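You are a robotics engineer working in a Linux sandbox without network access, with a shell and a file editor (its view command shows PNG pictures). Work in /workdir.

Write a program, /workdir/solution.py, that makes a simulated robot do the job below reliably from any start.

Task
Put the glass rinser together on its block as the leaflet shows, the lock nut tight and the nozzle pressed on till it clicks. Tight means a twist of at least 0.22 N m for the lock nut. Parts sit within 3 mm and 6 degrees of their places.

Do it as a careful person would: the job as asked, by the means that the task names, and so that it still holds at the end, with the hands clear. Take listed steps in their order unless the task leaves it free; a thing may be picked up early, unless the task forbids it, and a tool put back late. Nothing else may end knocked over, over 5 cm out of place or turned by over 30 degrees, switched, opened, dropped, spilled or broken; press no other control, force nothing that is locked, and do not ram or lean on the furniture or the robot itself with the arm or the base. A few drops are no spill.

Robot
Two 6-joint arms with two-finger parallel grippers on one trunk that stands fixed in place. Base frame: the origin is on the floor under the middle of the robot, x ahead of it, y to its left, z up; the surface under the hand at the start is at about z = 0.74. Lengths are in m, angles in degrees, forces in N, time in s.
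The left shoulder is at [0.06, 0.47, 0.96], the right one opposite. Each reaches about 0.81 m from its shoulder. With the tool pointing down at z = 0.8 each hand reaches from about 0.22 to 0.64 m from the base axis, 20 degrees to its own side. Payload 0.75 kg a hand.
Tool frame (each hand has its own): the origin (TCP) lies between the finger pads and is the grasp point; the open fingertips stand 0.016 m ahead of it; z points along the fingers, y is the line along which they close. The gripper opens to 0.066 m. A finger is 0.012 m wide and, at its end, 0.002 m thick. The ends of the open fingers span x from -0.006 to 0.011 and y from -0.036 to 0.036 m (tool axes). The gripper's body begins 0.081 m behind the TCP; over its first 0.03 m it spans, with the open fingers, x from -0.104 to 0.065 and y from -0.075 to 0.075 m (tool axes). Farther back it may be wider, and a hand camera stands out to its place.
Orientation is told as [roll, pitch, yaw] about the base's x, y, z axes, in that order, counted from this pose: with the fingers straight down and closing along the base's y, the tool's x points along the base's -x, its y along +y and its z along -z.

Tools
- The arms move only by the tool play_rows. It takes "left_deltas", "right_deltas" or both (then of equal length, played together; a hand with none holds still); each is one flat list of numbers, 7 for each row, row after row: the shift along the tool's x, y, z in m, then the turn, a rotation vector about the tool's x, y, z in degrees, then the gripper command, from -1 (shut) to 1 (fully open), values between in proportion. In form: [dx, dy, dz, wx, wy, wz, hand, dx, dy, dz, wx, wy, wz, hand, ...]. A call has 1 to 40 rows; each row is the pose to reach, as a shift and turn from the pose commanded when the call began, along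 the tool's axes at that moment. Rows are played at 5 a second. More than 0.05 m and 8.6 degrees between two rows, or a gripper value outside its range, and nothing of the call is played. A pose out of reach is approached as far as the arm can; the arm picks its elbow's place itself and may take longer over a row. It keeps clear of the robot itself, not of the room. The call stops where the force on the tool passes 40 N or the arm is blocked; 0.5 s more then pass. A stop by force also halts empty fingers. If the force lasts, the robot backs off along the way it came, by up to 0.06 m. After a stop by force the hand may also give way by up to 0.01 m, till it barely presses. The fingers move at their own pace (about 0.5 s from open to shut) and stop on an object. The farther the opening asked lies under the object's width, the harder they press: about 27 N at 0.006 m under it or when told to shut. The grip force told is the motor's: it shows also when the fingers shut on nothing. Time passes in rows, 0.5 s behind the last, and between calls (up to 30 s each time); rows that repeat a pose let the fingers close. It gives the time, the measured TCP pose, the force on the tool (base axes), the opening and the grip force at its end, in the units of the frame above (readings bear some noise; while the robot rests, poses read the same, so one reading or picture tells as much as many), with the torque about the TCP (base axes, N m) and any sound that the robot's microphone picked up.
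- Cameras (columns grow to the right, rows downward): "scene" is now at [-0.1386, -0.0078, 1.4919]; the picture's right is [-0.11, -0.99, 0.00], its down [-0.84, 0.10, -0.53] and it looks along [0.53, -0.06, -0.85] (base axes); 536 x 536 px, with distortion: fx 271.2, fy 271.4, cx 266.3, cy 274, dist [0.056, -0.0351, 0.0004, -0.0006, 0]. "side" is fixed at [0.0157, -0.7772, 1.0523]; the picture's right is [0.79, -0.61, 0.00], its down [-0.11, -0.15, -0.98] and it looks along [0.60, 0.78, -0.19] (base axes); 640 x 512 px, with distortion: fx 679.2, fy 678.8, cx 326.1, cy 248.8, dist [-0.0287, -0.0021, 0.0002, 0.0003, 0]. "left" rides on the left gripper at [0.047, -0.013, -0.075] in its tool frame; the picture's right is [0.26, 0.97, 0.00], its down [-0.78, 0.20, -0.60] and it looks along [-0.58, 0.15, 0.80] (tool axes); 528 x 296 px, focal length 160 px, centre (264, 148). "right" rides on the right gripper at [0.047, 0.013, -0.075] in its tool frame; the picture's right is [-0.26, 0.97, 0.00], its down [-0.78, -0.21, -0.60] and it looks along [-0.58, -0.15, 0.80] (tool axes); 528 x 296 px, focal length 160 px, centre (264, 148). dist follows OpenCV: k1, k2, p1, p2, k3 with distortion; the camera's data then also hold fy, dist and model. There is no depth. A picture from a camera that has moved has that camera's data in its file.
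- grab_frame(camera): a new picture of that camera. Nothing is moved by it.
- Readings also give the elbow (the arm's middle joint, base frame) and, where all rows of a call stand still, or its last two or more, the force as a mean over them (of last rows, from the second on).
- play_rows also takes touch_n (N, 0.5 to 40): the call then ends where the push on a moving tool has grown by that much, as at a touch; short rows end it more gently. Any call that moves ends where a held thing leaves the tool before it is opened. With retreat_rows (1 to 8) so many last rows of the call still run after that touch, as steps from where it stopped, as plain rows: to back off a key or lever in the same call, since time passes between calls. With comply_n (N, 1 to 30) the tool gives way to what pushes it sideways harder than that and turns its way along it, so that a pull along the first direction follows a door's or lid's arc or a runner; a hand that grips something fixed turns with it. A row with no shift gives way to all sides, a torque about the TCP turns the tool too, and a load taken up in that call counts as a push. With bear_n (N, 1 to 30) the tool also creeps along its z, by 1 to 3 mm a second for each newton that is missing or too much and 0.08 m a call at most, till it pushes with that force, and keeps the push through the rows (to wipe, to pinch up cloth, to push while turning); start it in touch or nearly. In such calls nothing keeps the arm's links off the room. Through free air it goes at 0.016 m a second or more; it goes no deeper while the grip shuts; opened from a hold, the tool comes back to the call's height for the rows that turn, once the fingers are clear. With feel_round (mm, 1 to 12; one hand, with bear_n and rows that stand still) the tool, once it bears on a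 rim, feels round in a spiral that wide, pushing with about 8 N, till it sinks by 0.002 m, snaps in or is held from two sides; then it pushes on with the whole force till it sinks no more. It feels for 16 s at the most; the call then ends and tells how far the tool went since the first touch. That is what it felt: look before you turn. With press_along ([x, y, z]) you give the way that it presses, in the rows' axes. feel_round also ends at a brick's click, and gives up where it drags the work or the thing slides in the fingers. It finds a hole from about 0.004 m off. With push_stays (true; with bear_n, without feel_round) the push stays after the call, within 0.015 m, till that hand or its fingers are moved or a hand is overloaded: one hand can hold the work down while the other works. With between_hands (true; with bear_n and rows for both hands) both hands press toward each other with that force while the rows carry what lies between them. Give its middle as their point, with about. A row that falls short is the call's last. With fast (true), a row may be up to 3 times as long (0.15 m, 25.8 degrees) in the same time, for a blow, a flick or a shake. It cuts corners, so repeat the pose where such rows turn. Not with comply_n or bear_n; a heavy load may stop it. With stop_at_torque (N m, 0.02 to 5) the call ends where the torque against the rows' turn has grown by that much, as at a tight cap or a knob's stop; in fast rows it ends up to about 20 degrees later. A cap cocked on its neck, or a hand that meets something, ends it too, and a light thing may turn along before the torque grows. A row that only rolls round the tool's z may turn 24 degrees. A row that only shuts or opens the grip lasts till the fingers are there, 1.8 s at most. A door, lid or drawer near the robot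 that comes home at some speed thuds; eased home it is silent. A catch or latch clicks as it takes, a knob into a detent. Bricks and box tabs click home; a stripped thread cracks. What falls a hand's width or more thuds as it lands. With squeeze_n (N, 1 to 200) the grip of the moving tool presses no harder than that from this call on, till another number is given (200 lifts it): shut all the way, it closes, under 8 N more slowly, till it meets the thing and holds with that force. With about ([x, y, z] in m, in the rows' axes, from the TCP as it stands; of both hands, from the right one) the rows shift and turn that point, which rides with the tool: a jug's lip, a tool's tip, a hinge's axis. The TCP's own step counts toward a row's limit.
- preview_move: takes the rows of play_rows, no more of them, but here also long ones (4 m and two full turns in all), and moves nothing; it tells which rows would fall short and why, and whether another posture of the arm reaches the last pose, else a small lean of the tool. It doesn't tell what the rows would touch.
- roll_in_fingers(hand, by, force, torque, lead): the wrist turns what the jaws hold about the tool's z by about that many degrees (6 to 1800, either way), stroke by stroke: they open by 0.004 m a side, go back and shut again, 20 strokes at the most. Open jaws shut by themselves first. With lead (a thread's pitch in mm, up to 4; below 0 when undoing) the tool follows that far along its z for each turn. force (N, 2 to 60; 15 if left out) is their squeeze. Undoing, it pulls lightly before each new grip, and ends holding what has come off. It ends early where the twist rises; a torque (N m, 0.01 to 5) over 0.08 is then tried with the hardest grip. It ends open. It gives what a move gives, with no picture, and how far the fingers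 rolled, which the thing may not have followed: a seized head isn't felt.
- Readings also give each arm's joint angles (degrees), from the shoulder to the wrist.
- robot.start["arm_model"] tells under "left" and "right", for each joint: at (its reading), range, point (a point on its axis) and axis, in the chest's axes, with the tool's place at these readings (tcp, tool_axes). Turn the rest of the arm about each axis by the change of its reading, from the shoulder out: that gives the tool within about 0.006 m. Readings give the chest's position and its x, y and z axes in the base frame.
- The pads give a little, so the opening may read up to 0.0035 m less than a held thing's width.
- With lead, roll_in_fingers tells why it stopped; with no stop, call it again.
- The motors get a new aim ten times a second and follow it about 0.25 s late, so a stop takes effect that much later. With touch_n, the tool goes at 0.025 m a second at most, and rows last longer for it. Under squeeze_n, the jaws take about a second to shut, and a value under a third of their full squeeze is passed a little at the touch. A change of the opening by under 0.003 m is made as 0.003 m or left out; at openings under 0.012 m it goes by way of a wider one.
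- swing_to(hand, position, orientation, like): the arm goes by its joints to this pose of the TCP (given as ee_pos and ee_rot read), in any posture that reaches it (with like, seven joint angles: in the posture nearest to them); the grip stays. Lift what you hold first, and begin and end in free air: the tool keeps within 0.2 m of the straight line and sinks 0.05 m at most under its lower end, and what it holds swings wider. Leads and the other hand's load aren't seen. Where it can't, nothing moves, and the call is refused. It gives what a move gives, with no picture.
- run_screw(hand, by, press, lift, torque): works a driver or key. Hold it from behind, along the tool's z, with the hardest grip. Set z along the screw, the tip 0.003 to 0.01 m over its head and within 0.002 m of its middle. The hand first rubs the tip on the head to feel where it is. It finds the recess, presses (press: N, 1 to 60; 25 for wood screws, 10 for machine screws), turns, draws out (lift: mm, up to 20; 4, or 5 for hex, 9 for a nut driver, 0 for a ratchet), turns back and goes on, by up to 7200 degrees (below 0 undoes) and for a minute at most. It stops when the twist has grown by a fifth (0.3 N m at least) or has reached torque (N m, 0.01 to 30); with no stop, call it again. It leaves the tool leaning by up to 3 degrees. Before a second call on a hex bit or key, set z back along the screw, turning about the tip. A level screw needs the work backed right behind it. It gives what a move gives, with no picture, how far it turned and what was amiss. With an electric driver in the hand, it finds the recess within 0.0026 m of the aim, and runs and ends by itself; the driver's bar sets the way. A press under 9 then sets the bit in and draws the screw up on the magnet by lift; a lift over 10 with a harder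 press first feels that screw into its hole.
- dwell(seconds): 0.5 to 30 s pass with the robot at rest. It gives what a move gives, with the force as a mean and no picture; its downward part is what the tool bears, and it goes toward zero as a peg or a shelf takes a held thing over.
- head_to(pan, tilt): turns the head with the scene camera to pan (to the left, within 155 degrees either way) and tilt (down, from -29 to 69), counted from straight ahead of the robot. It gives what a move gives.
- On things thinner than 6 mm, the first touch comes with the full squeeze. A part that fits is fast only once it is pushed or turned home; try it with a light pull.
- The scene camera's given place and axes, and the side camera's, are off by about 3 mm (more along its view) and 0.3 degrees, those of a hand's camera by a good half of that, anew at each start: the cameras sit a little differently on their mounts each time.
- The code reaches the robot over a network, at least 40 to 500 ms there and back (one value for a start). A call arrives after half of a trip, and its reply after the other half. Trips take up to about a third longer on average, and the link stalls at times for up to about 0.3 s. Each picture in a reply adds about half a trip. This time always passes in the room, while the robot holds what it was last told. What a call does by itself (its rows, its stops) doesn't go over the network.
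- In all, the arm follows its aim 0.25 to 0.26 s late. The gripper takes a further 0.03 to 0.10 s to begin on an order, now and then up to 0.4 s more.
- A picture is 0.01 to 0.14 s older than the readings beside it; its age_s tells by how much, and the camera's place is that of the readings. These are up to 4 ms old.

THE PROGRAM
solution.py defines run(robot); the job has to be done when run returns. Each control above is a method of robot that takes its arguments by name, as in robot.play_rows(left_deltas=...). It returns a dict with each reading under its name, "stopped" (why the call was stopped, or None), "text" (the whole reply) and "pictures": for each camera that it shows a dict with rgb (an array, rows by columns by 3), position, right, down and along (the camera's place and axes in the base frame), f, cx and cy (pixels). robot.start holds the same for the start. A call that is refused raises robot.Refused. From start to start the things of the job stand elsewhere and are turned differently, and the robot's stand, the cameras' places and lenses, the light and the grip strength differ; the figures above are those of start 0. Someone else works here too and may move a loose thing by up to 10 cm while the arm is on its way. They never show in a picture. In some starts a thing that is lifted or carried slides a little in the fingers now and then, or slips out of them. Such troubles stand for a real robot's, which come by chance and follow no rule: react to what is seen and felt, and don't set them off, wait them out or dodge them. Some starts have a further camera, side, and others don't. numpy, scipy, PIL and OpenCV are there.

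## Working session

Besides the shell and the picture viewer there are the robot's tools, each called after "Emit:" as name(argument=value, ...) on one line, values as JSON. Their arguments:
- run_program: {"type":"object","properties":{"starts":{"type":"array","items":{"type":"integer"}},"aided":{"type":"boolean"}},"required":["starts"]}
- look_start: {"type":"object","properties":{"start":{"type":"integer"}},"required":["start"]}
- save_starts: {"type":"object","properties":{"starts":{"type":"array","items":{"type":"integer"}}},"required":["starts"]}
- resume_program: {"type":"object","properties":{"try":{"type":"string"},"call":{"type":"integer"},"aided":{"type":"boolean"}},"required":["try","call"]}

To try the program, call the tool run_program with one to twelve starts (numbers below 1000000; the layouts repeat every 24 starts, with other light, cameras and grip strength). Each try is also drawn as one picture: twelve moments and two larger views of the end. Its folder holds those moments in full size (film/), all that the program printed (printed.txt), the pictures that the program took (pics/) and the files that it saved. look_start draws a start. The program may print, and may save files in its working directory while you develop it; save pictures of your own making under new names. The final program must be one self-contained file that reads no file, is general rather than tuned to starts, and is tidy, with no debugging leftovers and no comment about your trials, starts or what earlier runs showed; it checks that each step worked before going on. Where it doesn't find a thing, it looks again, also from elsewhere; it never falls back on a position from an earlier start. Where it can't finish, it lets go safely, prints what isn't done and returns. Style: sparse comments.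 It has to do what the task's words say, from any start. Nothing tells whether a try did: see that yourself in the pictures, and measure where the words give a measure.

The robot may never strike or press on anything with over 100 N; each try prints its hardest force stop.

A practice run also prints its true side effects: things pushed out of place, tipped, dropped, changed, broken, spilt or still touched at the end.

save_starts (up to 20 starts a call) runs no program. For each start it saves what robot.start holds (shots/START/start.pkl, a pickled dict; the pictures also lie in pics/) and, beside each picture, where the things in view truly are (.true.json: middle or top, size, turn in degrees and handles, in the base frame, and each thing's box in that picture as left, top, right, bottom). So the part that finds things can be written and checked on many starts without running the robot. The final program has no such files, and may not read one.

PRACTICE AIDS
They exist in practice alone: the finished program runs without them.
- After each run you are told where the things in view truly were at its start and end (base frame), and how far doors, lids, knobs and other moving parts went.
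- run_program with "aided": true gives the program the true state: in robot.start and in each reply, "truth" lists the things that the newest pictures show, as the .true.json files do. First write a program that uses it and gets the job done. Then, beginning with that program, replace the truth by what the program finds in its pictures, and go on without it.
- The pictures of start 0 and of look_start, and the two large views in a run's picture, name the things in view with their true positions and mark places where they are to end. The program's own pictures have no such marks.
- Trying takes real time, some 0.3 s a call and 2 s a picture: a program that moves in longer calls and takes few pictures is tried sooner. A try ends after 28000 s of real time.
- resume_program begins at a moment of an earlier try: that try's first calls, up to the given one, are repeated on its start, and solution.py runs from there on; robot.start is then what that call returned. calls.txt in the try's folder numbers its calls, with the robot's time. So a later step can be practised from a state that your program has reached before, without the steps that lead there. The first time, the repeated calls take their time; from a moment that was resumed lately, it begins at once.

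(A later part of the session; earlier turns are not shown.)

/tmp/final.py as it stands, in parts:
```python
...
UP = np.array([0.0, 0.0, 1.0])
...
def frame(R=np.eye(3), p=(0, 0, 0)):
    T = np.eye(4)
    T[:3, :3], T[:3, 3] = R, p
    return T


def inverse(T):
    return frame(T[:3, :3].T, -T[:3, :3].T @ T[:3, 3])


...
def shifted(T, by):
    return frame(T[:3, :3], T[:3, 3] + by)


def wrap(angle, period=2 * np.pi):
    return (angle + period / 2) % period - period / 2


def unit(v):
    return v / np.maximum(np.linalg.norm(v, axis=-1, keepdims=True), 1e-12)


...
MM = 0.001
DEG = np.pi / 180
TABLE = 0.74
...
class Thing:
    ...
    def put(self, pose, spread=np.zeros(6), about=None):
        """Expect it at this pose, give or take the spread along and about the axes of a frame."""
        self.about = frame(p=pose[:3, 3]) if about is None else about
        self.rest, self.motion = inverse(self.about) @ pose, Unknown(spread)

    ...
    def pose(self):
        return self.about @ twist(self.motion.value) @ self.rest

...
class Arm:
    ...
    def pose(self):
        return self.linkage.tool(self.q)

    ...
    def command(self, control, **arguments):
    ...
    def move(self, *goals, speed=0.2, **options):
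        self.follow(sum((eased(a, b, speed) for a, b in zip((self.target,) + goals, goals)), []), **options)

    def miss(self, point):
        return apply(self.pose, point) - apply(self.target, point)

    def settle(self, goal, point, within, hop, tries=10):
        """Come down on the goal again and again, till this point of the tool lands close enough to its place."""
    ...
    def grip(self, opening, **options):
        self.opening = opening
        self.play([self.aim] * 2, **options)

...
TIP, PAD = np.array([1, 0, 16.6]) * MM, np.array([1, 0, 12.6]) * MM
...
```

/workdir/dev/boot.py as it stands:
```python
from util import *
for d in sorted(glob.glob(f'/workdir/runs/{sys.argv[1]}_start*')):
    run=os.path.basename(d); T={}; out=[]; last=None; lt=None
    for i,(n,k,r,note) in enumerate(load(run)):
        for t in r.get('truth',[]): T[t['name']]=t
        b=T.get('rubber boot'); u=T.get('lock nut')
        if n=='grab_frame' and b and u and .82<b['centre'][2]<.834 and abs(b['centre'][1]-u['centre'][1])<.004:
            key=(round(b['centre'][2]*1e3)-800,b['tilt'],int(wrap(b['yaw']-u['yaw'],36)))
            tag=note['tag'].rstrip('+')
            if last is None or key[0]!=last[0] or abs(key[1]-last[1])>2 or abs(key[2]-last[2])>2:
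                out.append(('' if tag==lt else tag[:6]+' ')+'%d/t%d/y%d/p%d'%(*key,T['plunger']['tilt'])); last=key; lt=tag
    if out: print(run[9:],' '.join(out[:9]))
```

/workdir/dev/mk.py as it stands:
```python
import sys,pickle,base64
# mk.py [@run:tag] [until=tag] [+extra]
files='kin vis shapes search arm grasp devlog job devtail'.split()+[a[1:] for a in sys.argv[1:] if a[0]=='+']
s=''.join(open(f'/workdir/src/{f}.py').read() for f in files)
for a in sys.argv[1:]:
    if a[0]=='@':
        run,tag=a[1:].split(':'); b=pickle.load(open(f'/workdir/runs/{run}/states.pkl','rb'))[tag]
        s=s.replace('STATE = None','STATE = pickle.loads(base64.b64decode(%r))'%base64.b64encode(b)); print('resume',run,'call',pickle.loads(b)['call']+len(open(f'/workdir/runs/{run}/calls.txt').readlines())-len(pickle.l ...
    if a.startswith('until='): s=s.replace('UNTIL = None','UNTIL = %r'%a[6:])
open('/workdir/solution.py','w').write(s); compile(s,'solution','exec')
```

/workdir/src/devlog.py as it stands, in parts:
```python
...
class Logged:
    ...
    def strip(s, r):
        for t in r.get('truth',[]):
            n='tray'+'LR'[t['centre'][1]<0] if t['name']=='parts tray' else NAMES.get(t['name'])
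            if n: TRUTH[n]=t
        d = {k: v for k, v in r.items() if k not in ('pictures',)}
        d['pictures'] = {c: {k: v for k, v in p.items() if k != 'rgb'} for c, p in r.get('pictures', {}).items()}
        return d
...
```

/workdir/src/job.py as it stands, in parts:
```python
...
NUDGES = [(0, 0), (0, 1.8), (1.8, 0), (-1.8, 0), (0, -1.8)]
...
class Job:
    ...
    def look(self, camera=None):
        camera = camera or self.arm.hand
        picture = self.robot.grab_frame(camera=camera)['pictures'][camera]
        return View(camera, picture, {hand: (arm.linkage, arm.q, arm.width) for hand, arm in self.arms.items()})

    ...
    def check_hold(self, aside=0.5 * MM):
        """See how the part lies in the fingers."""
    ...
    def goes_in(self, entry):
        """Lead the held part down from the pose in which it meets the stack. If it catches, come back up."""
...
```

```bash
cd /workdir/dev; for r in 050 051 052 054; do python3 boot.py $r | cut -c1-170; done
```

```text
102 boot_h 30/t4/y-17/p2 27/t0/y-18/p1 star_h 27/t4/y-18/p2 27/t0/y11/p2 stand_ 27/t2/y6/p1 put_th 24/t0/y1/p1
103 boot_h 32/t4/y17/p6 27/t4/y17/p2 star_h 27/t0/y16/p6
104 boot_h 30/t4/y15/p6 27/t4/y17/p3 star_h 27/t0/y15/p3
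105 boot_h 32/t4/y-16/p5 27/t5/y-16/p2 star_h 27/t2/y-15/p2
106 boot_h 30/t4/y14/p5 27/t2/y15/p4 star_h 27/t0/y-18/p4 26/t11/y16/p1
107 boot_h 30/t5/y16/p3 27/t5/y15/p1 star_h 27/t0/y13/p2
108 boot_h 30/t4/y15/p4 27/t4/y15/p2 star_h 27/t5/y12/p1 26/t5/y2/p1 stand_ 24/t0/y0/p2
110 boot_h 32/t4/y13/p4 26/t7/y13/p2 star_h 26/t7/y8/p2 24/t0/y0/p2
116 boot_h 32/t2/y16/p5 27/t5/y16/p1 star_h 27/t0/y16/p1 stand_ 27/t0/y-18/p2 put_th 27/t0/y17/p3
118 boot_h 31/t3/y16/p4 27/t0/y16/p4
109 boot_h 33/t3/y16/p6 27/t2/y17/p5 put_th 27/t4/y-14/p3
111 boot_h 31/t3/y13/p6 27/t0/y12/p4 nozzle 28/t3/y11/p6 27/t0/y11/p4 28/t5/y13/p7 27/t0/y14/p4 28/t4/y13/p6 27/t0/y13/p4 28/t4/y14/p6
112 boot_h 30/t4/y-18/p5 27/t0/y-18/p4
113 boot_h 32/t5/y-15/p4 27/t0/y-15/p4
114 boot_h 31/t1/y16/p4 27/t0/y17/p4
115 boot_h 32/t2/y-18/p5 27/t4/y-17/p2 nozzle 27/t0/y-12/p1
120 boot_h 31/t3/y17/p6 27/t0/y17/p4 star_h 27/t0/y-18/p5 27/t0/y17/p4 put_th 27/t0/y14/p3
121 boot_h 31/t3/y17/p4 27/t0/y-18/p4 put_th 27/t0/y16/p3
122 boot_h 31/t4/y-18/p4 27/t3/y-18/p3 star_h 27/t0/y17/p4 nozzle 28/t3/y-18/p6 27/t0/y-18/p3 27/t2/y17/p5 27/t1/y-18/p5
123 boot_h 33/t3/y-17/p4 26/t6/y-17/p1 nozzle 27/t1/y-14/p3 27/t4/y-13/p1 27/t1/y-14/p4 put_th 27/t0/y-11/p4
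124 boot_h 28/t4/y17/p3 27/t0/y16/p2 nozzle 27/t3/y17/p5 27/t0/y17/p3 put_th 27/t0/y-17/p3 27/t0/y17/p3
125 boot_h 30/t3/y-18/p5 27/t3/y-18/p3 nozzle 27/t0/y-18/p4 put_th 27/t0/y-15/p3
126 boot_h 29/t4/y16/p5 27/t0/y-18/p4 star_h 27/t0/y-15/p6 nozzle 28/t3/y-11/p7 put_th 27/t0/y-13/p3
127 boot_h 30/t3/y16/p5 27/t0/y17/p4 star_h 27/t0/y-18/p4 nozzle 27/t3/y-18/p6 put_th 27/t0/y-18/p3
128 boot_h 31/t4/y-17/p5 27/t0/y-17/p5
129 boot_h 33/t4/y12/p3 26/t8/y13/p2 star_h 27/t7/y12/p2 put_th 27/t2/y11/p3
130 boot_h 32/t3/y17/p5 27/t0/y17/p5
131 boot_h 33/t3/y17/p4 26/t6/y15/p1 star_h 27/t6/y13/p2 nozzle 27/t1/y12/p4
132 boot_h 32/t5/y-18/p4 27/t0/y-18/p4 nozzle 27/t1/y17/p5
134 boot_h 31/t3/y17/p5 27/t0/y17/p4 star_h 27/t1/y-18/p4 nozzle 27/t2/y-15/p4
140 boot_h 32/t3/y-12/p3 27/t0/y-12/p3 nozzle 28/t4/y-14/p6 put_th 27/t0/y-13/p3
141 boot_h 33/t1/y17/p5 27/t0/y17/p4 put_th 27/t0/y14/p3
142 boot_h 31/t4/y17/p5 27/t3/y16/p2 star_h 27/t0/y16/p4
143 boot_h 31/t4/y-18/p3 27/t7/y-18/p1 star_h 27/t4/y17/p1 nozzle 27/t1/y16/p3 put_th 27/t3/y-18/p2
133 boot_h 32/t3/y15/p6 27/t0/y15/p4
136 boot_h 30/t3/y-18/p4 27/t0/y-18/p4 star_h 27/t0/y17/p3
137 boot_h 31/t4/y17/p4 27/t5/y-18/p1 put_th 27/t0/y-18/p4
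138 boot_h 33/t1/y16/p6 26/t6/y13/p1 star_h 27/t6/y11/p1 put_th 27/t0/y9/p3
139 boot_h 32/t3/y-17/p5 27/t0/y-17/p4
144 boot_h 27/t0/y17/p4 nozzle 27/t3/y15/p6 put_th 27/t0/y14/p3
145 boot_h 28/t4/y17/p2 27/t0/y17/p1
146 boot_h 30/t4/y-18/p3 27/t0/y-18/p3
147 boot_h 32/t3/y16/p5 27/t4/y-18/p1 star_h 27/t0/y-18/p3 nozzle 28/t3/y-18/p6 put_th 27/t0/y14/p3
148 boot_h 32/t3/y17/p5 27/t0/y-15/p4 nozzle 27/t3/y-16/p6 put_th 27/t0/y-15/p4
149 boot_h 30/t4/y15/p3 27/t0/y15/p2
```

```bash
cd /workdir/src; cat > exp26.py <<'E'

def _state(s):
    s.look(); T = TRUTH; ax = np.array(T['nut']['centre'])
    d = ((np.array(T['boot']['centre']) - ax) * 1e3).round().astype(int).tolist()
    return '%d %d %d %d %d %d' % (*d, T['boot']['tilt'], wrap(T['boot']['yaw'] - T['nut']['yaw'] + 18, 36), T['plunger']['tilt'])
def _trial(self, entry):
    if self.held.name != 'boot': return
    arm, thing = self.arm, self.held
    axis = self.bench['nut'].pose[:3, 3]; way = (entry[:3, 3] - axis) * [1, 1, 0]; hold0 = thing.pose
    say('WAY', way / MM, (entry[:3, 3] - self.axis) / MM, (self.bench['plunger'].pose[:2, 2]) / DEG)
    VAR = [(None, None), (80, 3), (78.5, None), (None, 3), (80, None), (78.5, 3)]
    k0 = int(axis[0] * 1e6) % 6
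    for rep in range(18):
        low, r = VAR[(rep + k0 + rep // 6) % 6]
        if not any(self.goes_in(shifted(entry, [x * MM, y * MM, 0])) for x, y in NUDGES): break
        if r:
            at = (arm.pose @ thing.pose)[:3, 3]
            arm.move(shifted(arm.target, (axis + unit(way) * r * MM - at) * [1, 1, 0]), speed=0.01)
        n = 0
        for n in range(3 if low else 0):
            high = (arm.pose @ thing.pose)[2, 3] - TABLE - low * MM
            if high < 0.5 * MM: break
            arm.move(shifted(arm.target, -UP * min(high, 4 * MM)), speed=0.008)
        est = ((arm.pose @ thing.pose)[:3, 3] - np.r_[axis[:2], TABLE]) / MM; miss = arm.miss(PAD) / MM
        a = _state(self); w = arm.width + 0.01
        arm.grip(w); arm.move(shifted(arm.target, UP * 0.02), speed=0.06)
        b = _state(self); arm.command('dwell', seconds=8); c = _state(self)
        say('TRIAL', low, r, n, '|', a, '|', b, '|', c, '|', est, miss)
        T = frame(entry[:3, :3], np.r_[(axis + 0.6 * way)[:2], TABLE + 79 * MM]) @ inverse(hold0)
        arm.settle(T, TIP, MM, UP * 0.008, tries=3)
        arm.grip(0, squeeze_n=6)
        thing.put(hold0); self.hold = hold0
        arm.move(shifted(T, UP * 0.024), speed=0.03)
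        self.check_hold(1.5 * MM); self.hold = thing.pose
    raise SystemExit
Job.trial = _trial
E
python3 ../dev/mk.py +exp26
```

```text
(no output)
```

Emit:
run_program(starts=[150,151,152,153,154,155,156,157,158,159,160,161], aided=true)

```text
start 150: the program ran to its end; ended at 2015 s after 832 calls; force stops 0; side effects: gr boot is still touched; picture: runs/060_start150/film.png
truly, at the start (base frame, m): holding block middle [0.492, 0.081, 0.76], turned -92.0 degrees; valve body middle [0.458, 0.235, 0.769], turned -90.0 degrees; valve ball middle [0.645, 0.462, 0.746], turned 81.0 degrees; valve spring middle [0.647, 0.293, 0.753], turned 119.0 degrees; plunger middle [0.419, 0.438, 0.767], turned 61.0 degrees; rubber seal middle [0.538, 0.307, 0.755], turned -90.0 degrees; drip dish middle [0.593, -0.165, 0.754], turned -90.0 degrees; fibre washer middle [0.538, 0.229, 0.754], turned -90.0 degrees; rubber boot middle [0.472, 0.462, 0.748], turned 42.0 degrees; press star middle [0.472, -0.073, 0.76], turned -90.0 degrees; lock nut middle [0.619, 0.404, 0.75], turned 137.0 degrees; spray nozzle middle [0.463, -0.185, 0.756], turned -90.0 degrees; parts tray middle [0.538, -0.125, 0.751], turned -90.0 degrees; parts tray middle [0.538, 0.305, 0.748], turned -90.0 degrees
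truly, at the end (base frame, m): holding block middle [0.343, 0.006, 0.76], turned -89.0 degrees; valve body middle [0.343, 0.006, 0.791], turned -151.0 degrees; valve ball middle [0.342, 0.006, 0.776], turned 178.0 degrees; valve spring middle [0.343, 0.007, 0.791], turned -1.0 degrees; plunger middle [0.344, 0.007, 0.827], turned -121.0 degrees; rubber seal middle [0.343, 0.006, 0.798], turned -151.0 degrees; drip dish middle [0.343, 0.006, 0.81], turned -32.0 degrees; fibre washer middle [0.343, 0.006, 0.805], turned -62.0 degrees; rubber boot middle [0.342, 0.006, 0.855], turned -21.0 degrees; press star middle [0.472, -0.073, 0.76], turned -90.0 degrees; lock nut middle [0.343, 0.006, 0.813], turned 143.0 degrees; spray nozzle middle [0.463, -0.185, 0.756], turned -90.0 degrees; parts tray middle [0.538, -0.125, 0.751], turned -90.0 degrees; parts tray middle [0.538, 0.305, 0.748], turned -90.0 degrees

start 151: the program ran to its end; ended at 1740 s after 849 calls; force stops 0; side effects: gr boot is still touched; picture: runs/060_start151/film.png
truly, at the start (base frame, m): holding block middle [0.487, -0.058, 0.76], turned -83.0 degrees; valve body middle [0.423, 0.098, 0.769], turned -154.0 degrees; valve spring middle [0.458, 0.299, 0.746], turned 175.0 degrees; plunger middle [0.417, 0.243, 0.771], turned -34.0 degrees; rubber seal middle [0.538, 0.157, 0.755], turned -90.0 degrees; drip dish middle [0.598, -0.307, 0.754], turned -89.0 degrees; fibre washer middle [0.538, 0.079, 0.754], turned -90.0 degrees; rubber boot middle [0.537, 0.317, 0.748], turned 24.0 degrees; press star middle [0.475, -0.218, 0.76], turned -89.0 degrees; lock nut middle [0.449, 0.182, 0.75], turned -9.0 degrees; spray nozzle middle [0.468, -0.33, 0.756], turned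 -89.0 degrees; parts tray middle [0.538, 0.155, 0.748], turned -90.0 degrees; parts tray middle [0.542, -0.268, 0.751], turned -89.0 degrees
truly, at the end (base frame, m): holding block middle [0.341, 0.002, 0.76], turned -88.0 degrees; valve body middle [0.341, 0.002, 0.791], turned -148.0 degrees; plunger middle [0.34, 0.002, 0.827], turned -114.0 degrees; rubber seal middle [0.341, 0.002, 0.798], turned -151.0 degrees; drip dish middle [0.341, 0.002, 0.81], turned -54.0 degrees; fibre washer middle [0.341, 0.002, 0.805], turned -62.0 degrees; rubber boot middle [0.341, 0.001, 0.855], turned -14.0 degrees; press star middle [0.475, -0.218, 0.76], turned -89.0 degrees; lock nut middle [0.341, 0.002, 0.813], turned -30.0 degrees; spray nozzle middle [0.468, -0.33, 0.756], turned -89.0 degrees; parts tray middle [0.538, 0.155, 0.748], turned -90.0 degrees; parts tray middle [0.542, -0.268, 0.751], turned -89.0 degrees

start 152: the program ran to its end; ended at 1652 s after 825 calls; force stops 0; side effects: gr boot is still touched; picture: runs/060_start152/film.png
truly, at the start (base frame, m): holding block middle [0.503, 0.034, 0.76], turned -92.0 degrees; valve body middle [0.394, 0.426, 0.765], turned -122.0 degrees; valve ball middle [0.487, 0.283, 0.75], turned 151.0 degrees; valve spring middle [0.647, 0.247, 0.753], turned 39.0 degrees; plunger middle [0.508, 0.332, 0.771], turned -113.0 degrees; rubber seal middle [0.538, 0.257, 0.755], turned -90.0 degrees; drip dish middle [0.594, -0.215, 0.754], turned -85.0 degrees; fibre washer middle [0.538, 0.179, 0.754], turned -90.0 degrees; rubber boot middle [0.592, 0.331, 0.752], turned 14.0 degrees; press star middle [0.466, -0.135, 0.76], turned -85.0 degrees; lock nut middle [0.647, 0.3, 0.75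], turned -84.0 degrees; spray nozzle middle [0.466, -0.247, 0.756], turned -85.0 degrees; parts tray middle [0.536, -0.18, 0.751], turned -85.0 degrees; parts tray middle [0.538, 0.255, 0.748], turned -90.0 degrees
truly, at the end (base frame, m): holding block middle [0.334, 0.005, 0.76], turned -85.0 degrees; valve body middle [0.334, 0.005, 0.791], turned -146.0 degrees; valve ball middle [0.334, 0.006, 0.776], turned -126.0 degrees; valve spring middle [0.334, 0.004, 0.791], turned -87.0 degrees; plunger middle [0.333, 0.003, 0.827], turned -178.0 degrees; rubber seal middle [0.333, 0.004, 0.798], turned -159.0 degrees; drip dish middle [0.333, 0.005, 0.81], turned -43.0 degrees; fibre washer middle [0.333, 0.005, 0.805], turned -64.0 degrees; rubber boot middle [0.334, 0.002, 0.854], turned -21.0 degrees; press star middle [0.466, -0.135, 0.76], turned -85.0 degrees; lock nut middle [0.334, 0.005, 0.813], turned -145.0 degrees; spray nozzle middle [0.466, -0.247, 0.756], turned -85.0 degrees; parts tray middle [0.536, -0.18, 0.751], turned -85.0 degrees; parts tray middle [0.538, 0.255, 0.748], turned -90.0 degrees

start 153: the program ran to its end; ended at 1284 s after 622 calls; force stops 0; side effects: none; picture: runs/060_start153/film.png
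truly, at the start (base frame, m): holding block middle [0.511, 0.03, 0.76], turned -87.0 degrees; valve body middle [0.432, 0.182, 0.769], turned 122.0 degrees; valve ball middle [0.409, 0.425, 0.746], turned 173.0 degrees; plunger middle [0.594, 0.193, 0.771], turned 133.0 degrees; rubber seal middle [0.538, 0.257, 0.755], turned -90.0 degrees; drip dish middle [0.593, -0.215, 0.754], turned -90.0 degrees; fibre washer middle [0.538, 0.179, 0.754], turned -90.0 degrees; rubber boot middle [0.478, 0.338, 0.752], turned -138.0 degrees; press star middle [0.472, -0.123, 0.76], turned -90.0 degrees; lock nut middle [0.601, 0.293, 0.75], turned -41.0 degrees; spray nozzle middle [0.463, -0.235, 0.756], turned -90.0 degrees; parts tray middle [0.538, -0.175, 0.751], turned -90.0 degrees; parts tray middle [0.538, 0.255, 0.748], turned -90.0 degrees
truly, at the end (base frame, m): holding block middle [0.506, 0.016, 0.76], turned -84.0 degrees; valve body middle [0.505, 0.016, 0.791], turned 95.0 degrees; valve ball middle [0.504, 0.015, 0.776], turned 115.0 degrees; plunger middle [0.506, 0.017, 0.827], turned 95.0 degrees; rubber seal middle [0.505, 0.017, 0.798], turned -158.0 degrees; drip dish middle [0.504, 0.016, 0.81], turned -58.0 degrees; fibre washer middle [0.505, 0.016, 0.805], turned -67.0 degrees; rubber boot middle [0.506, 0.017, 0.827], turned 138.0 degrees; press star middle [0.504, 0.016, 0.84], turned -146.0 degrees; lock nut middle [0.505, 0.016, 0.813], turned -99.0 degrees; spray nozzle middle [0.507, 0.018, 0.856], turned -60.0 degrees; parts tray middle [0.538, 0.255, 0.748], turned -90.0 degrees; parts tray middle [0.538, -0.175, 0.751], turned -90.0 degrees
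The rinser is together: the lock nut took 0.41 N m and the nozzle clicked.

start 154: the program ran to its end; ended at 1618 s after 823 calls; force stops 0; side effects: gr boot is still touched; picture: runs/060_start154/film.png
truly, at the start (base frame, m): holding block middle [0.489, 0.084, 0.76], turned -92.0 degrees; valve body middle [0.431, 0.257, 0.769], turned -171.0 degrees; valve ball middle [0.413, 0.333, 0.75], turned -90.0 degrees; valve spring middle [0.479, 0.352, 0.753], turned -136.0 degrees; plunger middle [0.466, 0.438, 0.767], turned -138.0 degrees; rubber seal middle [0.538, 0.307, 0.755], turned -90.0 degrees; drip dish middle [0.593, -0.165, 0.754], turned -90.0 degrees; fibre washer middle [0.538, 0.229, 0.754], turned -90.0 degrees; rubber boot middle [0.606, 0.311, 0.752], turned -24.0 degrees; press star middle [0.472, -0.073, 0.76], turned -90.0 degrees; lock nut middle [0.568, 0.406, 0.75], turned 163.0 degrees; spray nozzle middle [0.463, -0.185, 0.756], turned -90.0 degrees; parts tray middle [0.538, 0.305, 0.748], turned -90.0 degrees; parts tray middle [0.538, -0.125, 0.751], turned -90.0 degrees
truly, at the end (base frame, m): holding block middle [0.34, 0.006, 0.76], turned -85.0 degrees; valve body middle [0.34, 0.007, 0.791], turned 154.0 degrees; valve ball middle [0.339, 0.005, 0.776], turned 70.0 degrees; valve spring middle [0.34, 0.007, 0.791], turned -179.0 degrees; plunger middle [0.341, 0.007, 0.827], turned 151.0 degrees; rubber seal middle [0.34, 0.007, 0.798], turned -152.0 degrees; drip dish middle [0.339, 0.007, 0.81], turned -31.0 degrees; fibre washer middle [0.34, 0.007, 0.805], turned -65.0 degrees; rubber boot middle [0.34, 0.007, 0.852], turned -46.0 degrees; press star middle [0.472, -0.073, 0.76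], turned -90.0 degrees; lock nut middle [0.34, 0.007, 0.813], turned 11.0 degrees; spray nozzle middle [0.463, -0.185, 0.756], turned -90.0 degrees; parts tray middle [0.538, -0.125, 0.751], turned -90.0 degrees; parts tray middle [0.538, 0.305, 0.748], turned -90.0 degrees

start 155: the program ran to its end; ended at 1470 s after 655 calls; force stops 0; side effects: gr boot is still touched; picture: runs/060_start155/film.png
truly, at the start (base frame, m): holding block middle [0.513, -0.01, 0.76], turned -90.0 degrees; valve body middle [0.643, 0.174, 0.769], turned 122.0 degrees; valve spring middle [0.637, 0.304, 0.753], turned 44.0 degrees; plunger middle [0.574, 0.272, 0.771], turned 20.0 degrees; rubber seal middle [0.538, 0.207, 0.755], turned -90.0 degrees; drip dish middle [0.588, -0.26, 0.754], turned -86.0 degrees; fibre washer middle [0.538, 0.129, 0.754], turned -90.0 degrees; rubber boot middle [0.475, 0.312, 0.752], turned -155.0 degrees; press star middle [0.461, -0.177, 0.76], turned -86.0 degrees; lock nut middle [0.607, 0.365, 0.746], turned 61.0 degrees; spray nozzle middle [0.46, -0.289, 0.756], turned -86.0 degrees; parts tray middle [0.531, -0.224, 0.751], turned -86.0 degrees; parts tray middle [0.538, 0.205, 0.748], turned -90.0 degrees
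truly, at the end (base frame, m): holding block middle [0.336, 0.004, 0.76], turned -96.0 degrees; valve body middle [0.342, 0.0, 0.805], turned 87.0 degrees; valve spring middle [0.34, -0.001, 0.793], turned 11.0 degrees; plunger middle [0.342, 0.0, 0.829], turned -3.0 degrees; rubber seal middle [0.342, 0.0, 0.812], turned -148.0 degrees; drip dish middle [0.342, 0.0, 0.824], turned -50.0 degrees; fibre washer middle [0.342, 0.0, 0.819], turned -60.0 degrees; rubber boot middle [0.339, 0.0, 0.853], turned -125.0 degrees; press star middle [0.461, -0.177, 0.76], turned -86.0 degrees; lock nut middle [0.342, 0.0, 0.827], turned 7.0 degrees; spray nozzle middle [0.46, -0.289, 0.756], turned -86.0 degrees; parts tray middle [0.536, 0.205, 0.748], turned -90.0 degrees; parts tray middle [0.531, -0.224, 0.751], turned -86.0 degrees

start 156: the program ran to its end; ended at 1618 s after 797 calls; force stops 0; side effects: gr boot is still touched; picture: runs/060_start156/film.png
truly, at the start (base frame, m): holding block middle [0.496, -0.068, 0.76], turned -85.0 degrees; valve body middle [0.454, 0.323, 0.765], turned -111.0 degrees; valve ball middle [0.492, 0.159, 0.75], turned 134.0 degrees; valve spring middle [0.563, 0.229, 0.753], turned 156.0 degrees; plunger middle [0.527, 0.314, 0.767], turned 16.0 degrees; rubber seal middle [0.538, 0.157, 0.755], turned -90.0 degrees; drip dish middle [0.593, -0.315, 0.754], turned -90.0 degrees; fibre washer middle [0.538, 0.079, 0.754], turned -90.0 degrees; rubber boot middle [0.511, 0.259, 0.752], turned -90.0 degrees; press star middle [0.472, -0.223, 0.76], turned -90.0 degrees; lock nut middle [0.648, 0.216, 0.75], turned 85.0 degrees; spray nozzle middle [0.463, -0.335, 0.756], turned -90.0 degrees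; parts tray middle [0.538, 0.155, 0.748], turned -90.0 degrees; parts tray middle [0.538, -0.275, 0.751], turned -90.0 degrees
truly, at the end (base frame, m): holding block middle [0.342, 0.001, 0.76], turned -88.0 degrees; valve body middle [0.342, 0.001, 0.791], turned -149.0 degrees; valve ball middle [0.344, 0.001, 0.776], turned 150.0 degrees; valve spring middle [0.342, 0.001, 0.791], turned 151.0 degrees; plunger middle [0.341, 0.001, 0.827], turned -59.0 degrees; rubber seal middle [0.343, 0.001, 0.798], turned -151.0 degrees; drip dish middle [0.342, 0.001, 0.81], turned -54.0 degrees; fibre washer middle [0.342, 0.001, 0.805], turned -62.0 degrees; rubber boot middle [0.341, -0.002, 0.852], turned -68.0 degrees; press star middle [0.472, -0.223, 0.76], turned -90.0 degrees; lock nut middle [0.342, 0.001, 0.813], turned 26.0 degrees; spray nozzle middle [0.463, -0.335, 0.756], turned -90.0 degrees; parts tray middle [0.538, 0.155, 0.748], turned -90.0 degrees; parts tray middle [0.538, -0.275, 0.751], turned -90.0 degrees

start 157: the program ran to its end; ended at 1778 s after 830 calls; force stops 0; side effects: gr boot is still touched; picture: runs/060_start157/film.png
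truly, at the start (base frame, m): holding block middle [0.489, -0.062, 0.76], turned -81.0 degrees; valve body middle [0.403, 0.316, 0.765], turned 1.0 degrees; valve ball middle [0.453, 0.308, 0.746], turned -164.0 degrees; valve spring middle [0.416, 0.249, 0.753], turned 47.0 degrees; plunger middle [0.547, 0.323, 0.767], turned -56.0 degrees; rubber seal middle [0.538, 0.157, 0.755], turned -90.0 degrees; drip dish middle [0.593, -0.315, 0.754], turned -90.0 degrees; fibre washer middle [0.538, 0.079, 0.754], turned -90.0 degrees; rubber boot middle [0.486, 0.225, 0.752], turned 43.0 degrees; press star middle [0.472, -0.223, 0.76], turned -90.0 degrees; lock nut middle [0.61, 0.133, 0.75], turned -108.0 degrees; spray nozzle middle [0.463, -0.335, 0.756], turned -90.0 degrees; parts tray middle [0.538, -0.275, 0.751], turned -90.0 degrees; parts tray middle [0.538, 0.155, 0.748], turned -90.0 degrees
truly, at the end (base frame, m): holding block middle [0.346, 0.006, 0.76], turned -88.0 degrees; valve body middle [0.346, 0.006, 0.791], turned -28.0 degrees; valve ball middle [0.346, 0.005, 0.776], turned -132.0 degrees; valve spring middle [0.347, 0.007, 0.791], turned -58.0 degrees; plunger middle [0.345, 0.008, 0.827], turned -118.0 degrees; rubber seal middle [0.347, 0.007, 0.798], turned -153.0 degrees; drip dish middle [0.346, 0.006, 0.81], turned -55.0 degrees; fibre washer middle [0.347, 0.006, 0.805], turned -64.0 degrees; rubber boot middle [0.345, 0.008, 0.851], turned 16.0 degrees; press star middle [0.472, -0.223, 0.76], turned -90.0 degrees; lock nut middle [0.346, 0.006, 0.813], turned -142.0 degrees; spray nozzle middle [0.463, -0.335, 0.756], turned -90.0 degrees; parts tray middle [0.538, 0.155, 0.748], turned -90.0 degrees; parts tray middle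 [0.538, -0.275, 0.751], turned -90.0 degrees

start 158: the program ran to its end; ended at 1947 s after 839 calls; force stops 0; side effects: gr boot is still touched; picture: runs/060_start158/film.png
truly, at the start (base frame, m): holding block middle [0.498, 0.085, 0.76], turned -93.0 degrees; valve body middle [0.452, 0.253, 0.769], turned -61.0 degrees; valve ball middle [0.586, 0.354, 0.75], turned -179.0 degrees; valve spring middle [0.62, 0.327, 0.753], turned -69.0 degrees; plunger middle [0.648, 0.457, 0.747], turned 178.0 degrees; rubber seal middle [0.538, 0.307, 0.755], turned -90.0 degrees; drip dish middle [0.585, -0.163, 0.754], turned -89.0 degrees; fibre washer middle [0.538, 0.229, 0.754], turned -90.0 degrees; rubber boot middle [0.503, 0.378, 0.752], turned 155.0 degrees; press star middle [0.462, -0.074, 0.76], turned -89.0 degrees; lock nut middle [0.639, 0.28, 0.75], turned 101.0 degrees; spray nozzle middle [0.456, -0.186, 0.756], turned -89.0 degrees; parts tray middle [0.529, -0.124, 0.751], turned -89.0 degrees
truly, at the end (base frame, m): holding block middle [0.339, 0.016, 0.76], turned -94.0 degrees; valve body middle [0.339, 0.016, 0.791], turned -94.0 degrees; valve ball middle [0.338, 0.017, 0.776], turned -142.0 degrees; valve spring middle [0.339, 0.016, 0.791], turned -124.0 degrees; plunger middle [0.34, 0.015, 0.827], turned -94.0 degrees; rubber seal middle [0.339, 0.016, 0.798], turned -157.0 degrees; drip dish middle [0.339, 0.017, 0.81], turned -22.0 degrees; fibre washer middle [0.339, 0.017, 0.805], turned -69.0 degrees; rubber boot middle [0.34, 0.014, 0.855], turned 96.0 degrees; press star middle [0.468, -0.079, 0.76], turned -89.0 degrees; lock nut middle [0.339, 0.016, 0.813], turned 47.0 degrees; spray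 nozzle middle [0.461, -0.191, 0.756], turned -89.0 degrees; parts tray middle [0.535, -0.129, 0.751], turned -88.0 degrees; parts tray middle [0.538, 0.305, 0.748], turned -90.0 degrees

start 159: the program ran to its end; ended at 1382 s after 459 calls; force stops 0; side effects: none; picture: runs/060_start159/film.png
truly, at the start (base frame, m): holding block middle [0.487, -0.057, 0.76], turned -90.0 degrees; valve body middle [0.458, 0.323, 0.765], turned -132.0 degrees; valve ball middle [0.605, 0.219, 0.75], turned 35.0 degrees; valve spring middle [0.52, 0.262, 0.753], turned 34.0 degrees; plunger middle [0.64, 0.323, 0.767], turned -133.0 degrees; rubber seal middle [0.538, 0.157, 0.755], turned -90.0 degrees; drip dish middle [0.583, -0.326, 0.754], turned -96.0 degrees; fibre washer middle [0.538, 0.079, 0.754], turned -90.0 degrees; rubber boot middle [0.624, 0.09, 0.752], turned -174.0 degrees; press star middle [0.471, -0.223, 0.76], turned -96.0 degrees; lock nut middle [0.55, 0.311, 0.746], turned 80.0 degrees; spray nozzle middle [0.451, -0.333, 0.756], turned -96.0 degrees; parts tray middle [0.538, 0.155, 0.748], turned -90.0 degrees; parts tray middle [0.532, -0.281, 0.751], turned -96.0 degrees
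truly, at the end (base frame, m): holding block middle [0.338, 0.001, 0.76], turned -89.0 degrees; valve body middle [0.338, 0.001, 0.791], turned -148.0 degrees; valve ball middle [0.336, 0.002, 0.776], turned 3.0 degrees; valve spring middle [0.338, 0.001, 0.791], turned 63.0 degrees; plunger middle [0.64, 0.323, 0.767], turned -133.0 degrees; rubber seal middle [0.538, 0.157, 0.755], turned -90.0 degrees; drip dish middle [0.324, -0.407, 0.754], turned -158.0 degrees; fibre washer middle [0.538, 0.079, 0.754], turned -90.0 degrees; rubber boot middle [0.624, 0.09, 0.752], turned -174.0 degrees; press star middle [0.372, -0.277, 0.757], turned -151.0 degrees; lock nut middle [0.55, 0.311, 0.746], turned 80.0 degrees; spray nozzle middle [0.249, -0.277, 0.753], turned 168.0 degrees; parts tray middle [0.34, -0.336, 0.751], turned -159.0 degrees; parts tray middle [0.538, 0.155, 0.748], turned -90.0 degrees
Stopped: stopped in row 26 (right hand): the held thing left the tool; the commanded pose is now the measured one. Not done: fit the plunger, fit the seal, fit the dish, fit the washer, fit the nut, tighten the nut, feel the flats of the nut, fit the boot, fit the star, fit the nozzle, put the block back, check the rinser

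start 160: the program ran to its end; ended at 1846 s after 862 calls; force stops 0; side effects: gr boot is still touched; picture: runs/060_start160/film.png
truly, at the start (base frame, m): holding block middle [0.581, 0.037, 0.76], turned 169.0 degrees; valve body middle [0.578, 0.417, 0.765], turned 160.0 degrees; valve spring middle [0.491, 0.226, 0.753], turned -122.0 degrees; plunger middle [0.425, 0.327, 0.771], turned -116.0 degrees; rubber seal middle [0.538, 0.257, 0.755], turned -90.0 degrees; drip dish middle [0.593, -0.215, 0.754], turned -90.0 degrees; fibre washer middle [0.538, 0.179, 0.754], turned -90.0 degrees; rubber boot middle [0.58, 0.335, 0.752], turned 145.0 degrees; press star middle [0.472, -0.123, 0.76], turned -90.0 degrees; lock nut middle [0.62, 0.249, 0.75], turned 170.0 degrees; spray nozzle middle [0.463, -0.235, 0.756], turned -90.0 degrees; parts tray middle [0.538, -0.175, 0.751], turned -90.0 degrees; parts tray middle [0.538, 0.255, 0.748], turned -90.0 degrees
truly, at the end (base frame, m): holding block middle [0.339, 0.001, 0.76], turned 172.0 degrees; valve body middle [0.339, 0.001, 0.791], turned 112.0 degrees; valve spring middle [0.338, 0.001, 0.791], turned 176.0 degrees; plunger middle [0.337, 0.0, 0.827], turned 171.0 degrees; rubber seal middle [0.339, 0.001, 0.798], turned -152.0 degrees; drip dish middle [0.338, 0.001, 0.81], turned -55.0 degrees; fibre washer middle [0.338, 0.001, 0.805], turned -64.0 degrees; rubber boot middle [0.338, -0.004, 0.854], turned 98.0 degrees; press star middle [0.472, -0.123, 0.76], turned -90.0 degrees; lock nut middle [0.339, 0.001, 0.813], turned 118.0 degrees; spray nozzle middle [0.463, -0.235, 0.756], turned -90.0 degrees; parts tray middle [0.538, -0.175, 0.751], turned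 -90.0 degrees; parts tray middle [0.534, 0.255, 0.748], turned -90.0 degrees

start 161: the program ran to its end; ended at 1797 s after 886 calls; force stops 0; side effects: gr boot is still touched; picture: runs/060_start161/film.png
truly, at the start (base frame, m): holding block middle [0.503, -0.059, 0.76], turned -78.0 degrees; valve body middle [0.532, 0.326, 0.765], turned -85.0 degrees; valve ball middle [0.486, 0.089, 0.75], turned 75.0 degrees; valve spring middle [0.625, 0.262, 0.753], turned 5.0 degrees; plunger middle [0.663, 0.089, 0.771], turned -90.0 degrees; rubber seal middle [0.538, 0.157, 0.755], turned -90.0 degrees; drip dish middle [0.602, -0.32, 0.754], turned -91.0 degrees; fibre washer middle [0.538, 0.079, 0.754], turned -90.0 degrees; rubber boot middle [0.577, 0.254, 0.752], turned -125.0 degrees; press star middle [0.482, -0.227, 0.76], turned -91.0 degrees; lock nut middle [0.62, 0.161, 0.75], turned 137.0 degrees; spray nozzle middle [0.472, -0.338, 0.756], turned -91.0 degrees; parts tray middle [0.548, -0.279, 0.751], turned -91.0 degrees; parts tray middle [0.538, 0.155, 0.748], turned -90.0 degrees
truly, at the end (base frame, m): holding block middle [0.346, -0.002, 0.76], turned -88.0 degrees; valve body middle [0.346, -0.002, 0.791], turned -148.0 degrees; valve ball middle [0.347, -0.002, 0.776], turned -44.0 degrees; valve spring middle [0.346, -0.001, 0.791], turned 31.0 degrees; plunger middle [0.345, -0.003, 0.827], turned -88.0 degrees; rubber seal middle [0.346, -0.002, 0.798], turned -155.0 degrees; drip dish middle [0.346, -0.002, 0.81], turned -58.0 degrees; fibre washer middle [0.346, -0.002, 0.805], turned -67.0 degrees; rubber boot middle [0.345, -0.005, 0.857], turned -145.0 degrees; press star middle [0.482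, -0.227, 0.76], turned -91.0 degrees; lock nut middle [0.346, -0.002, 0.813], turned 92.0 degrees; spray nozzle middle [0.472, -0.338, 0.756], turned -91.0 degrees; parts tray middle [0.538, 0.155, 0.748], turned -90.0 degrees; parts tray middle [0.548, -0.279, 0.751], turned -91.0 degrees
```

```bash
cd /workdir/dev; cat > trial.py <<'E'
import glob,sys,collections
R=collections.defaultdict(list)
for f in sorted(glob.glob('/workdir/runs/%s_start*/dev.txt'%sys.argv[1])):
    for l in open(f):
        if l.startswith('WAY'): print(f[23:26],l.strip())
        if l.startswith('TRIAL'):
            p=l.split('|'); k=' '.join(p[0].split()[1:3]); a,b,c=[list(map(int,x.split())) for x in p[1:4]]
            R[k].append((f[23:26],a,b,c,p[4].strip()))
for k,v in R.items():
    print(k,'n',len(v),'cocked>=4',sum(x[3][3]>=4 for x in v),'tilt>=2',sum(x[3][3]>=2 for x in v),'plunger<=2',sum(x[3][5]<=2 for x in v),'sunk',sum(x[3][2]<13 for x in v))
    print('   ',' '.join('%s:z%d/t%dp%d'%(x[0][1:],x[1][2]-14,x[3][3],x[3][5]) for x in v))
E
python3 trial.py 060; python3 sum.py 060 300
```

```text
150 WAY [-0.   1.2  0. ] [ 0.4  1.6 96. ] [-0.7  2.2]
151 WAY [-1.6  0.8  0. ] [-1.   0.2 96. ] [-1.8  0.2]
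152 WAY [-0.3 -1.7  0. ] [ 0.2 -2.  95.9] [ 0.7 -3.8]
153 WAY [0.9 2.  0. ] [ 1.5  2.4 95.9] [0.4 3.9]
154 WAY [1.6 1.7 0. ] [ 1.9  1.4 95.9] [1.6 3.2]
155 WAY [ 1.9 -0.1  0. ] [ 1.5  0.3 95.9] [3.2 0. ]
156 WAY [-1.1  0.   0. ] [-0.8  0.1 95.9] [-3.3  1.3]
157 WAY [0.4 1.4 0. ] [ 0.4  1.8 95.9] [-1.1  3.4]
158 WAY [ 2. -0.  0.] [ 2.1 -0.6 96. ] [2.3 0.4]
160 WAY [-1.6 -1.4  0. ] [-1.  -1.9 95.9] [-1.6 -4.5]
161 WAY [-1.4  0.7  0. ] [-0.7  0.  95.9] [-4.3  2.1]
78.5 3 n 28 cocked>=4 3 tilt>=2 10 plunger<=2 5 sunk 0
    50:z0/t0p4 50:z0/t0p5 50:z0/t0p4 51:z0/t0p5 51:z0/t1p4 51:z0/t0p4 52:z0/t4p2 52:z0/t4p2 52:z0/t3p3 54:z0/t0p5 54:z0/t0p5 54:z0/t3p4 55:z0/t3p2 56:z0/t0p4 56:z0/t3p4 56:z0/t0p4 57:z0/t2p5 57:z0/t0p4 57:z0/t2p4 58:z0/t0p2 58:z0/t0p5 58:z0/t4p1 60:z0/t0p4 60:z0/t0p4 60:z0/t0p4 61:z0/t0p4 61:z0/t2p5 61:z0/t0p4
None None n 28 cocked>=4 5 tilt>=2 7 plunger<=2 9 sunk 0
    50:z5/t0p3 50:z1/t0p3 50:z3/t0p4 51:z4/t0p4 51:z6/t0p4 51:z4/t5p1 52:z5/t0p4 52:z2/t0p2 52:z1/t0p0 54:z6/t4p3 54:z5/t0p5 54:z1/t0p5 55:z3/t0p3 56:z1/t5p2 56:z2/t0p5 56:z3/t0p5 57:z4/t0p5 57:z4/t0p4 57:z7/t0p5 58:z5/t5p1 58:z1/t3p2 58:z3/t0p4 60:z6/t0p4 60:z3/t0p3 60:z5/t2p4 61:z5/t0p2 61:z3/t5p1 61:z4/t0p2
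80 3 n 29 cocked>=4 4 tilt>=2 13 plunger<=2 5 sunk 0
    50:z0/t0p5 50:z0/t0p4 50:z0/t4p1 51:z1/t3p3 51:z1/t0p4 51:z0/t1p5 52:z1/t0p4 52:z1/t0p4 52:z1/t0p3 53:z1/t4p2 54:z0/t0p5 54:z0/t0p5 54:z1/t2p4 55:z0/t0p4 56:z0/t0p3 56:z0/t0p5 56:z0/t0p4 57:z1/t0p5 57:z1/t2p4 57:z1/t0p4 58:z0/t0p4 58:z1/t3p4 58:z0/t3p2 60:z0/t2p4 60:z1/t3p3 60:z0/t2p4 61:z1/t5p2 61:z1/t4p2 61:z0/t3p3
78.5 None n 28 cocked>=4 2 tilt>=2 8 plunger<=2 4 sunk 0
    50:z0/t3p3 50:z0/t2p4 50:z0/t0p2 51:z0/t0p3 51:z0/t6p1 51:z0/t3p4 52:z0/t0p3 52:z0/t0p4 52:z0/t0p4 54:z0/t2p5 54:z0/t0p5 54:z0/t0p5 55:z4/t1p1 56:z0/t2p4 56:z0/t4p2 56:z0/t3p3 57:z0/t0p4 57:z0/t0p4 57:z0/t0p4 58:z0/t0p4 58:z0/t0p5 58:z0/t0p5 60:z0/t0p4 60:z0/t0p4 60:z0/t0p3 61:z0/t0p4 61:z0/t0p5 61:z0/t0p3
None 3 n 28 cocked>=4 6 tilt>=2 13 plunger<=2 8 sunk 0
    50:z5/t0p5 50:z4/t4p2 50:z4/t4p2 51:z6/t3p2 51:z6/t0p5 51:z5/t3p3 52:z3/t0p4 52:z4/t0p3 52:z3/t0p4 54:z6/t4p2 54:z2/t0p5 54:z4/t6p0 55:z11/t7p1 56:z3/t3p3 56:z4/t0p3 56:z3/t2p4 57:z3/t3p3 57:z4/t2p4 57:z4/t0p3 58:z5/t0p2 58:z2/t0p5 58:z4/t0p4 60:z6/t0p3 60:z6/t0p3 60:z5/t0p3 61:z4/t0p4 61:z5/t2p4 61:z4/t4p2
80 None n 28 cocked>=4 3 tilt>=2 9 plunger<=2 5 sunk 0
    50:z1/t0p4 50:z0/t0p4 50:z1/t3p3 51:z1/t4p3 51:z1/t4p2 51:z1/t0p4 52:z1/t0p1 52:z0/t0p4 52:z1/t0p4 54:z1/t3p4 54:z1/t0p5 54:z0/t0p5 55:z0/t0p2 56:z1/t0p5 56:z0/t0p3 56:z0/t0p4 57:z0/t3p4 57:z1/t2p4 57:z0/t2p4 58:z0/t3p4 58:z0/t0p5 58:z1/t0p4 60:z2/t0p4 60:z0/t0p4 60:z1/t0p3 61:z2/t0p3 61:z2/t4p2 61:z0/t0p2
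== 150 (L6) MB 203 wall 2635 sim 2014.5 | 
   find_the_parts: the hand cameras do not agree with the arms; body: the body has been moved
== 151 (L7) MB 202 wall 2549 sim 1740.1 | 
   CAUGHT washer; search
== 152 (L8) MB 202 wall 2405 sim 1651.7 | 
   CAUGHT plunger
== 153 (L9) MB 202 wall 1797 sim 1284.4 | The rinser is together: the lock nut took 0.41 N m and the nozzle clicked.
   spring: the spring has been moved; CAUGHT plunger x2; boot_held ! 521 stopped in row 8 (left hand): the held thing left the tool; the co; boot_held: stopped in row 8 (left hand): the held thing lef
== 154 (L10) MB 203 wall 2399 sim 1618.2 | 
== 155 (L11) MB 202 wall 2210 sim 1469.6 | 
   CAUGHT boot x5
== 156 (L12) MB 203 wall 2347 sim 1617.7 | 
== 157 (L13) MB 203 wall 2552 sim 1777.2 | 
== 158 (L14) MB 202 wall 2733 sim 1946.7 | 
== 159 (L15) MB 204 wall 1458 sim 1381.9 | Stopped: stopped in row 26 (right hand): the held thing left the tool; the commanded pose is now the measured
   search x24; plunger: the plunger was not found; plunger: the plunger has been moved; plunger: the plunger is not in the fingers; search x2; plunger: the plunger has been moved; search x3; plunger: the plunger is not in the fingers; plunger: the plunger has to be taken anew; plunger ! 453 stopped in 
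== 160 (L16) MB 202 wall 2585 sim 1845.4 | 
== 161 (L17) MB 203 wall 2583 sim 1796.3 | 
   CAUGHT seal
```

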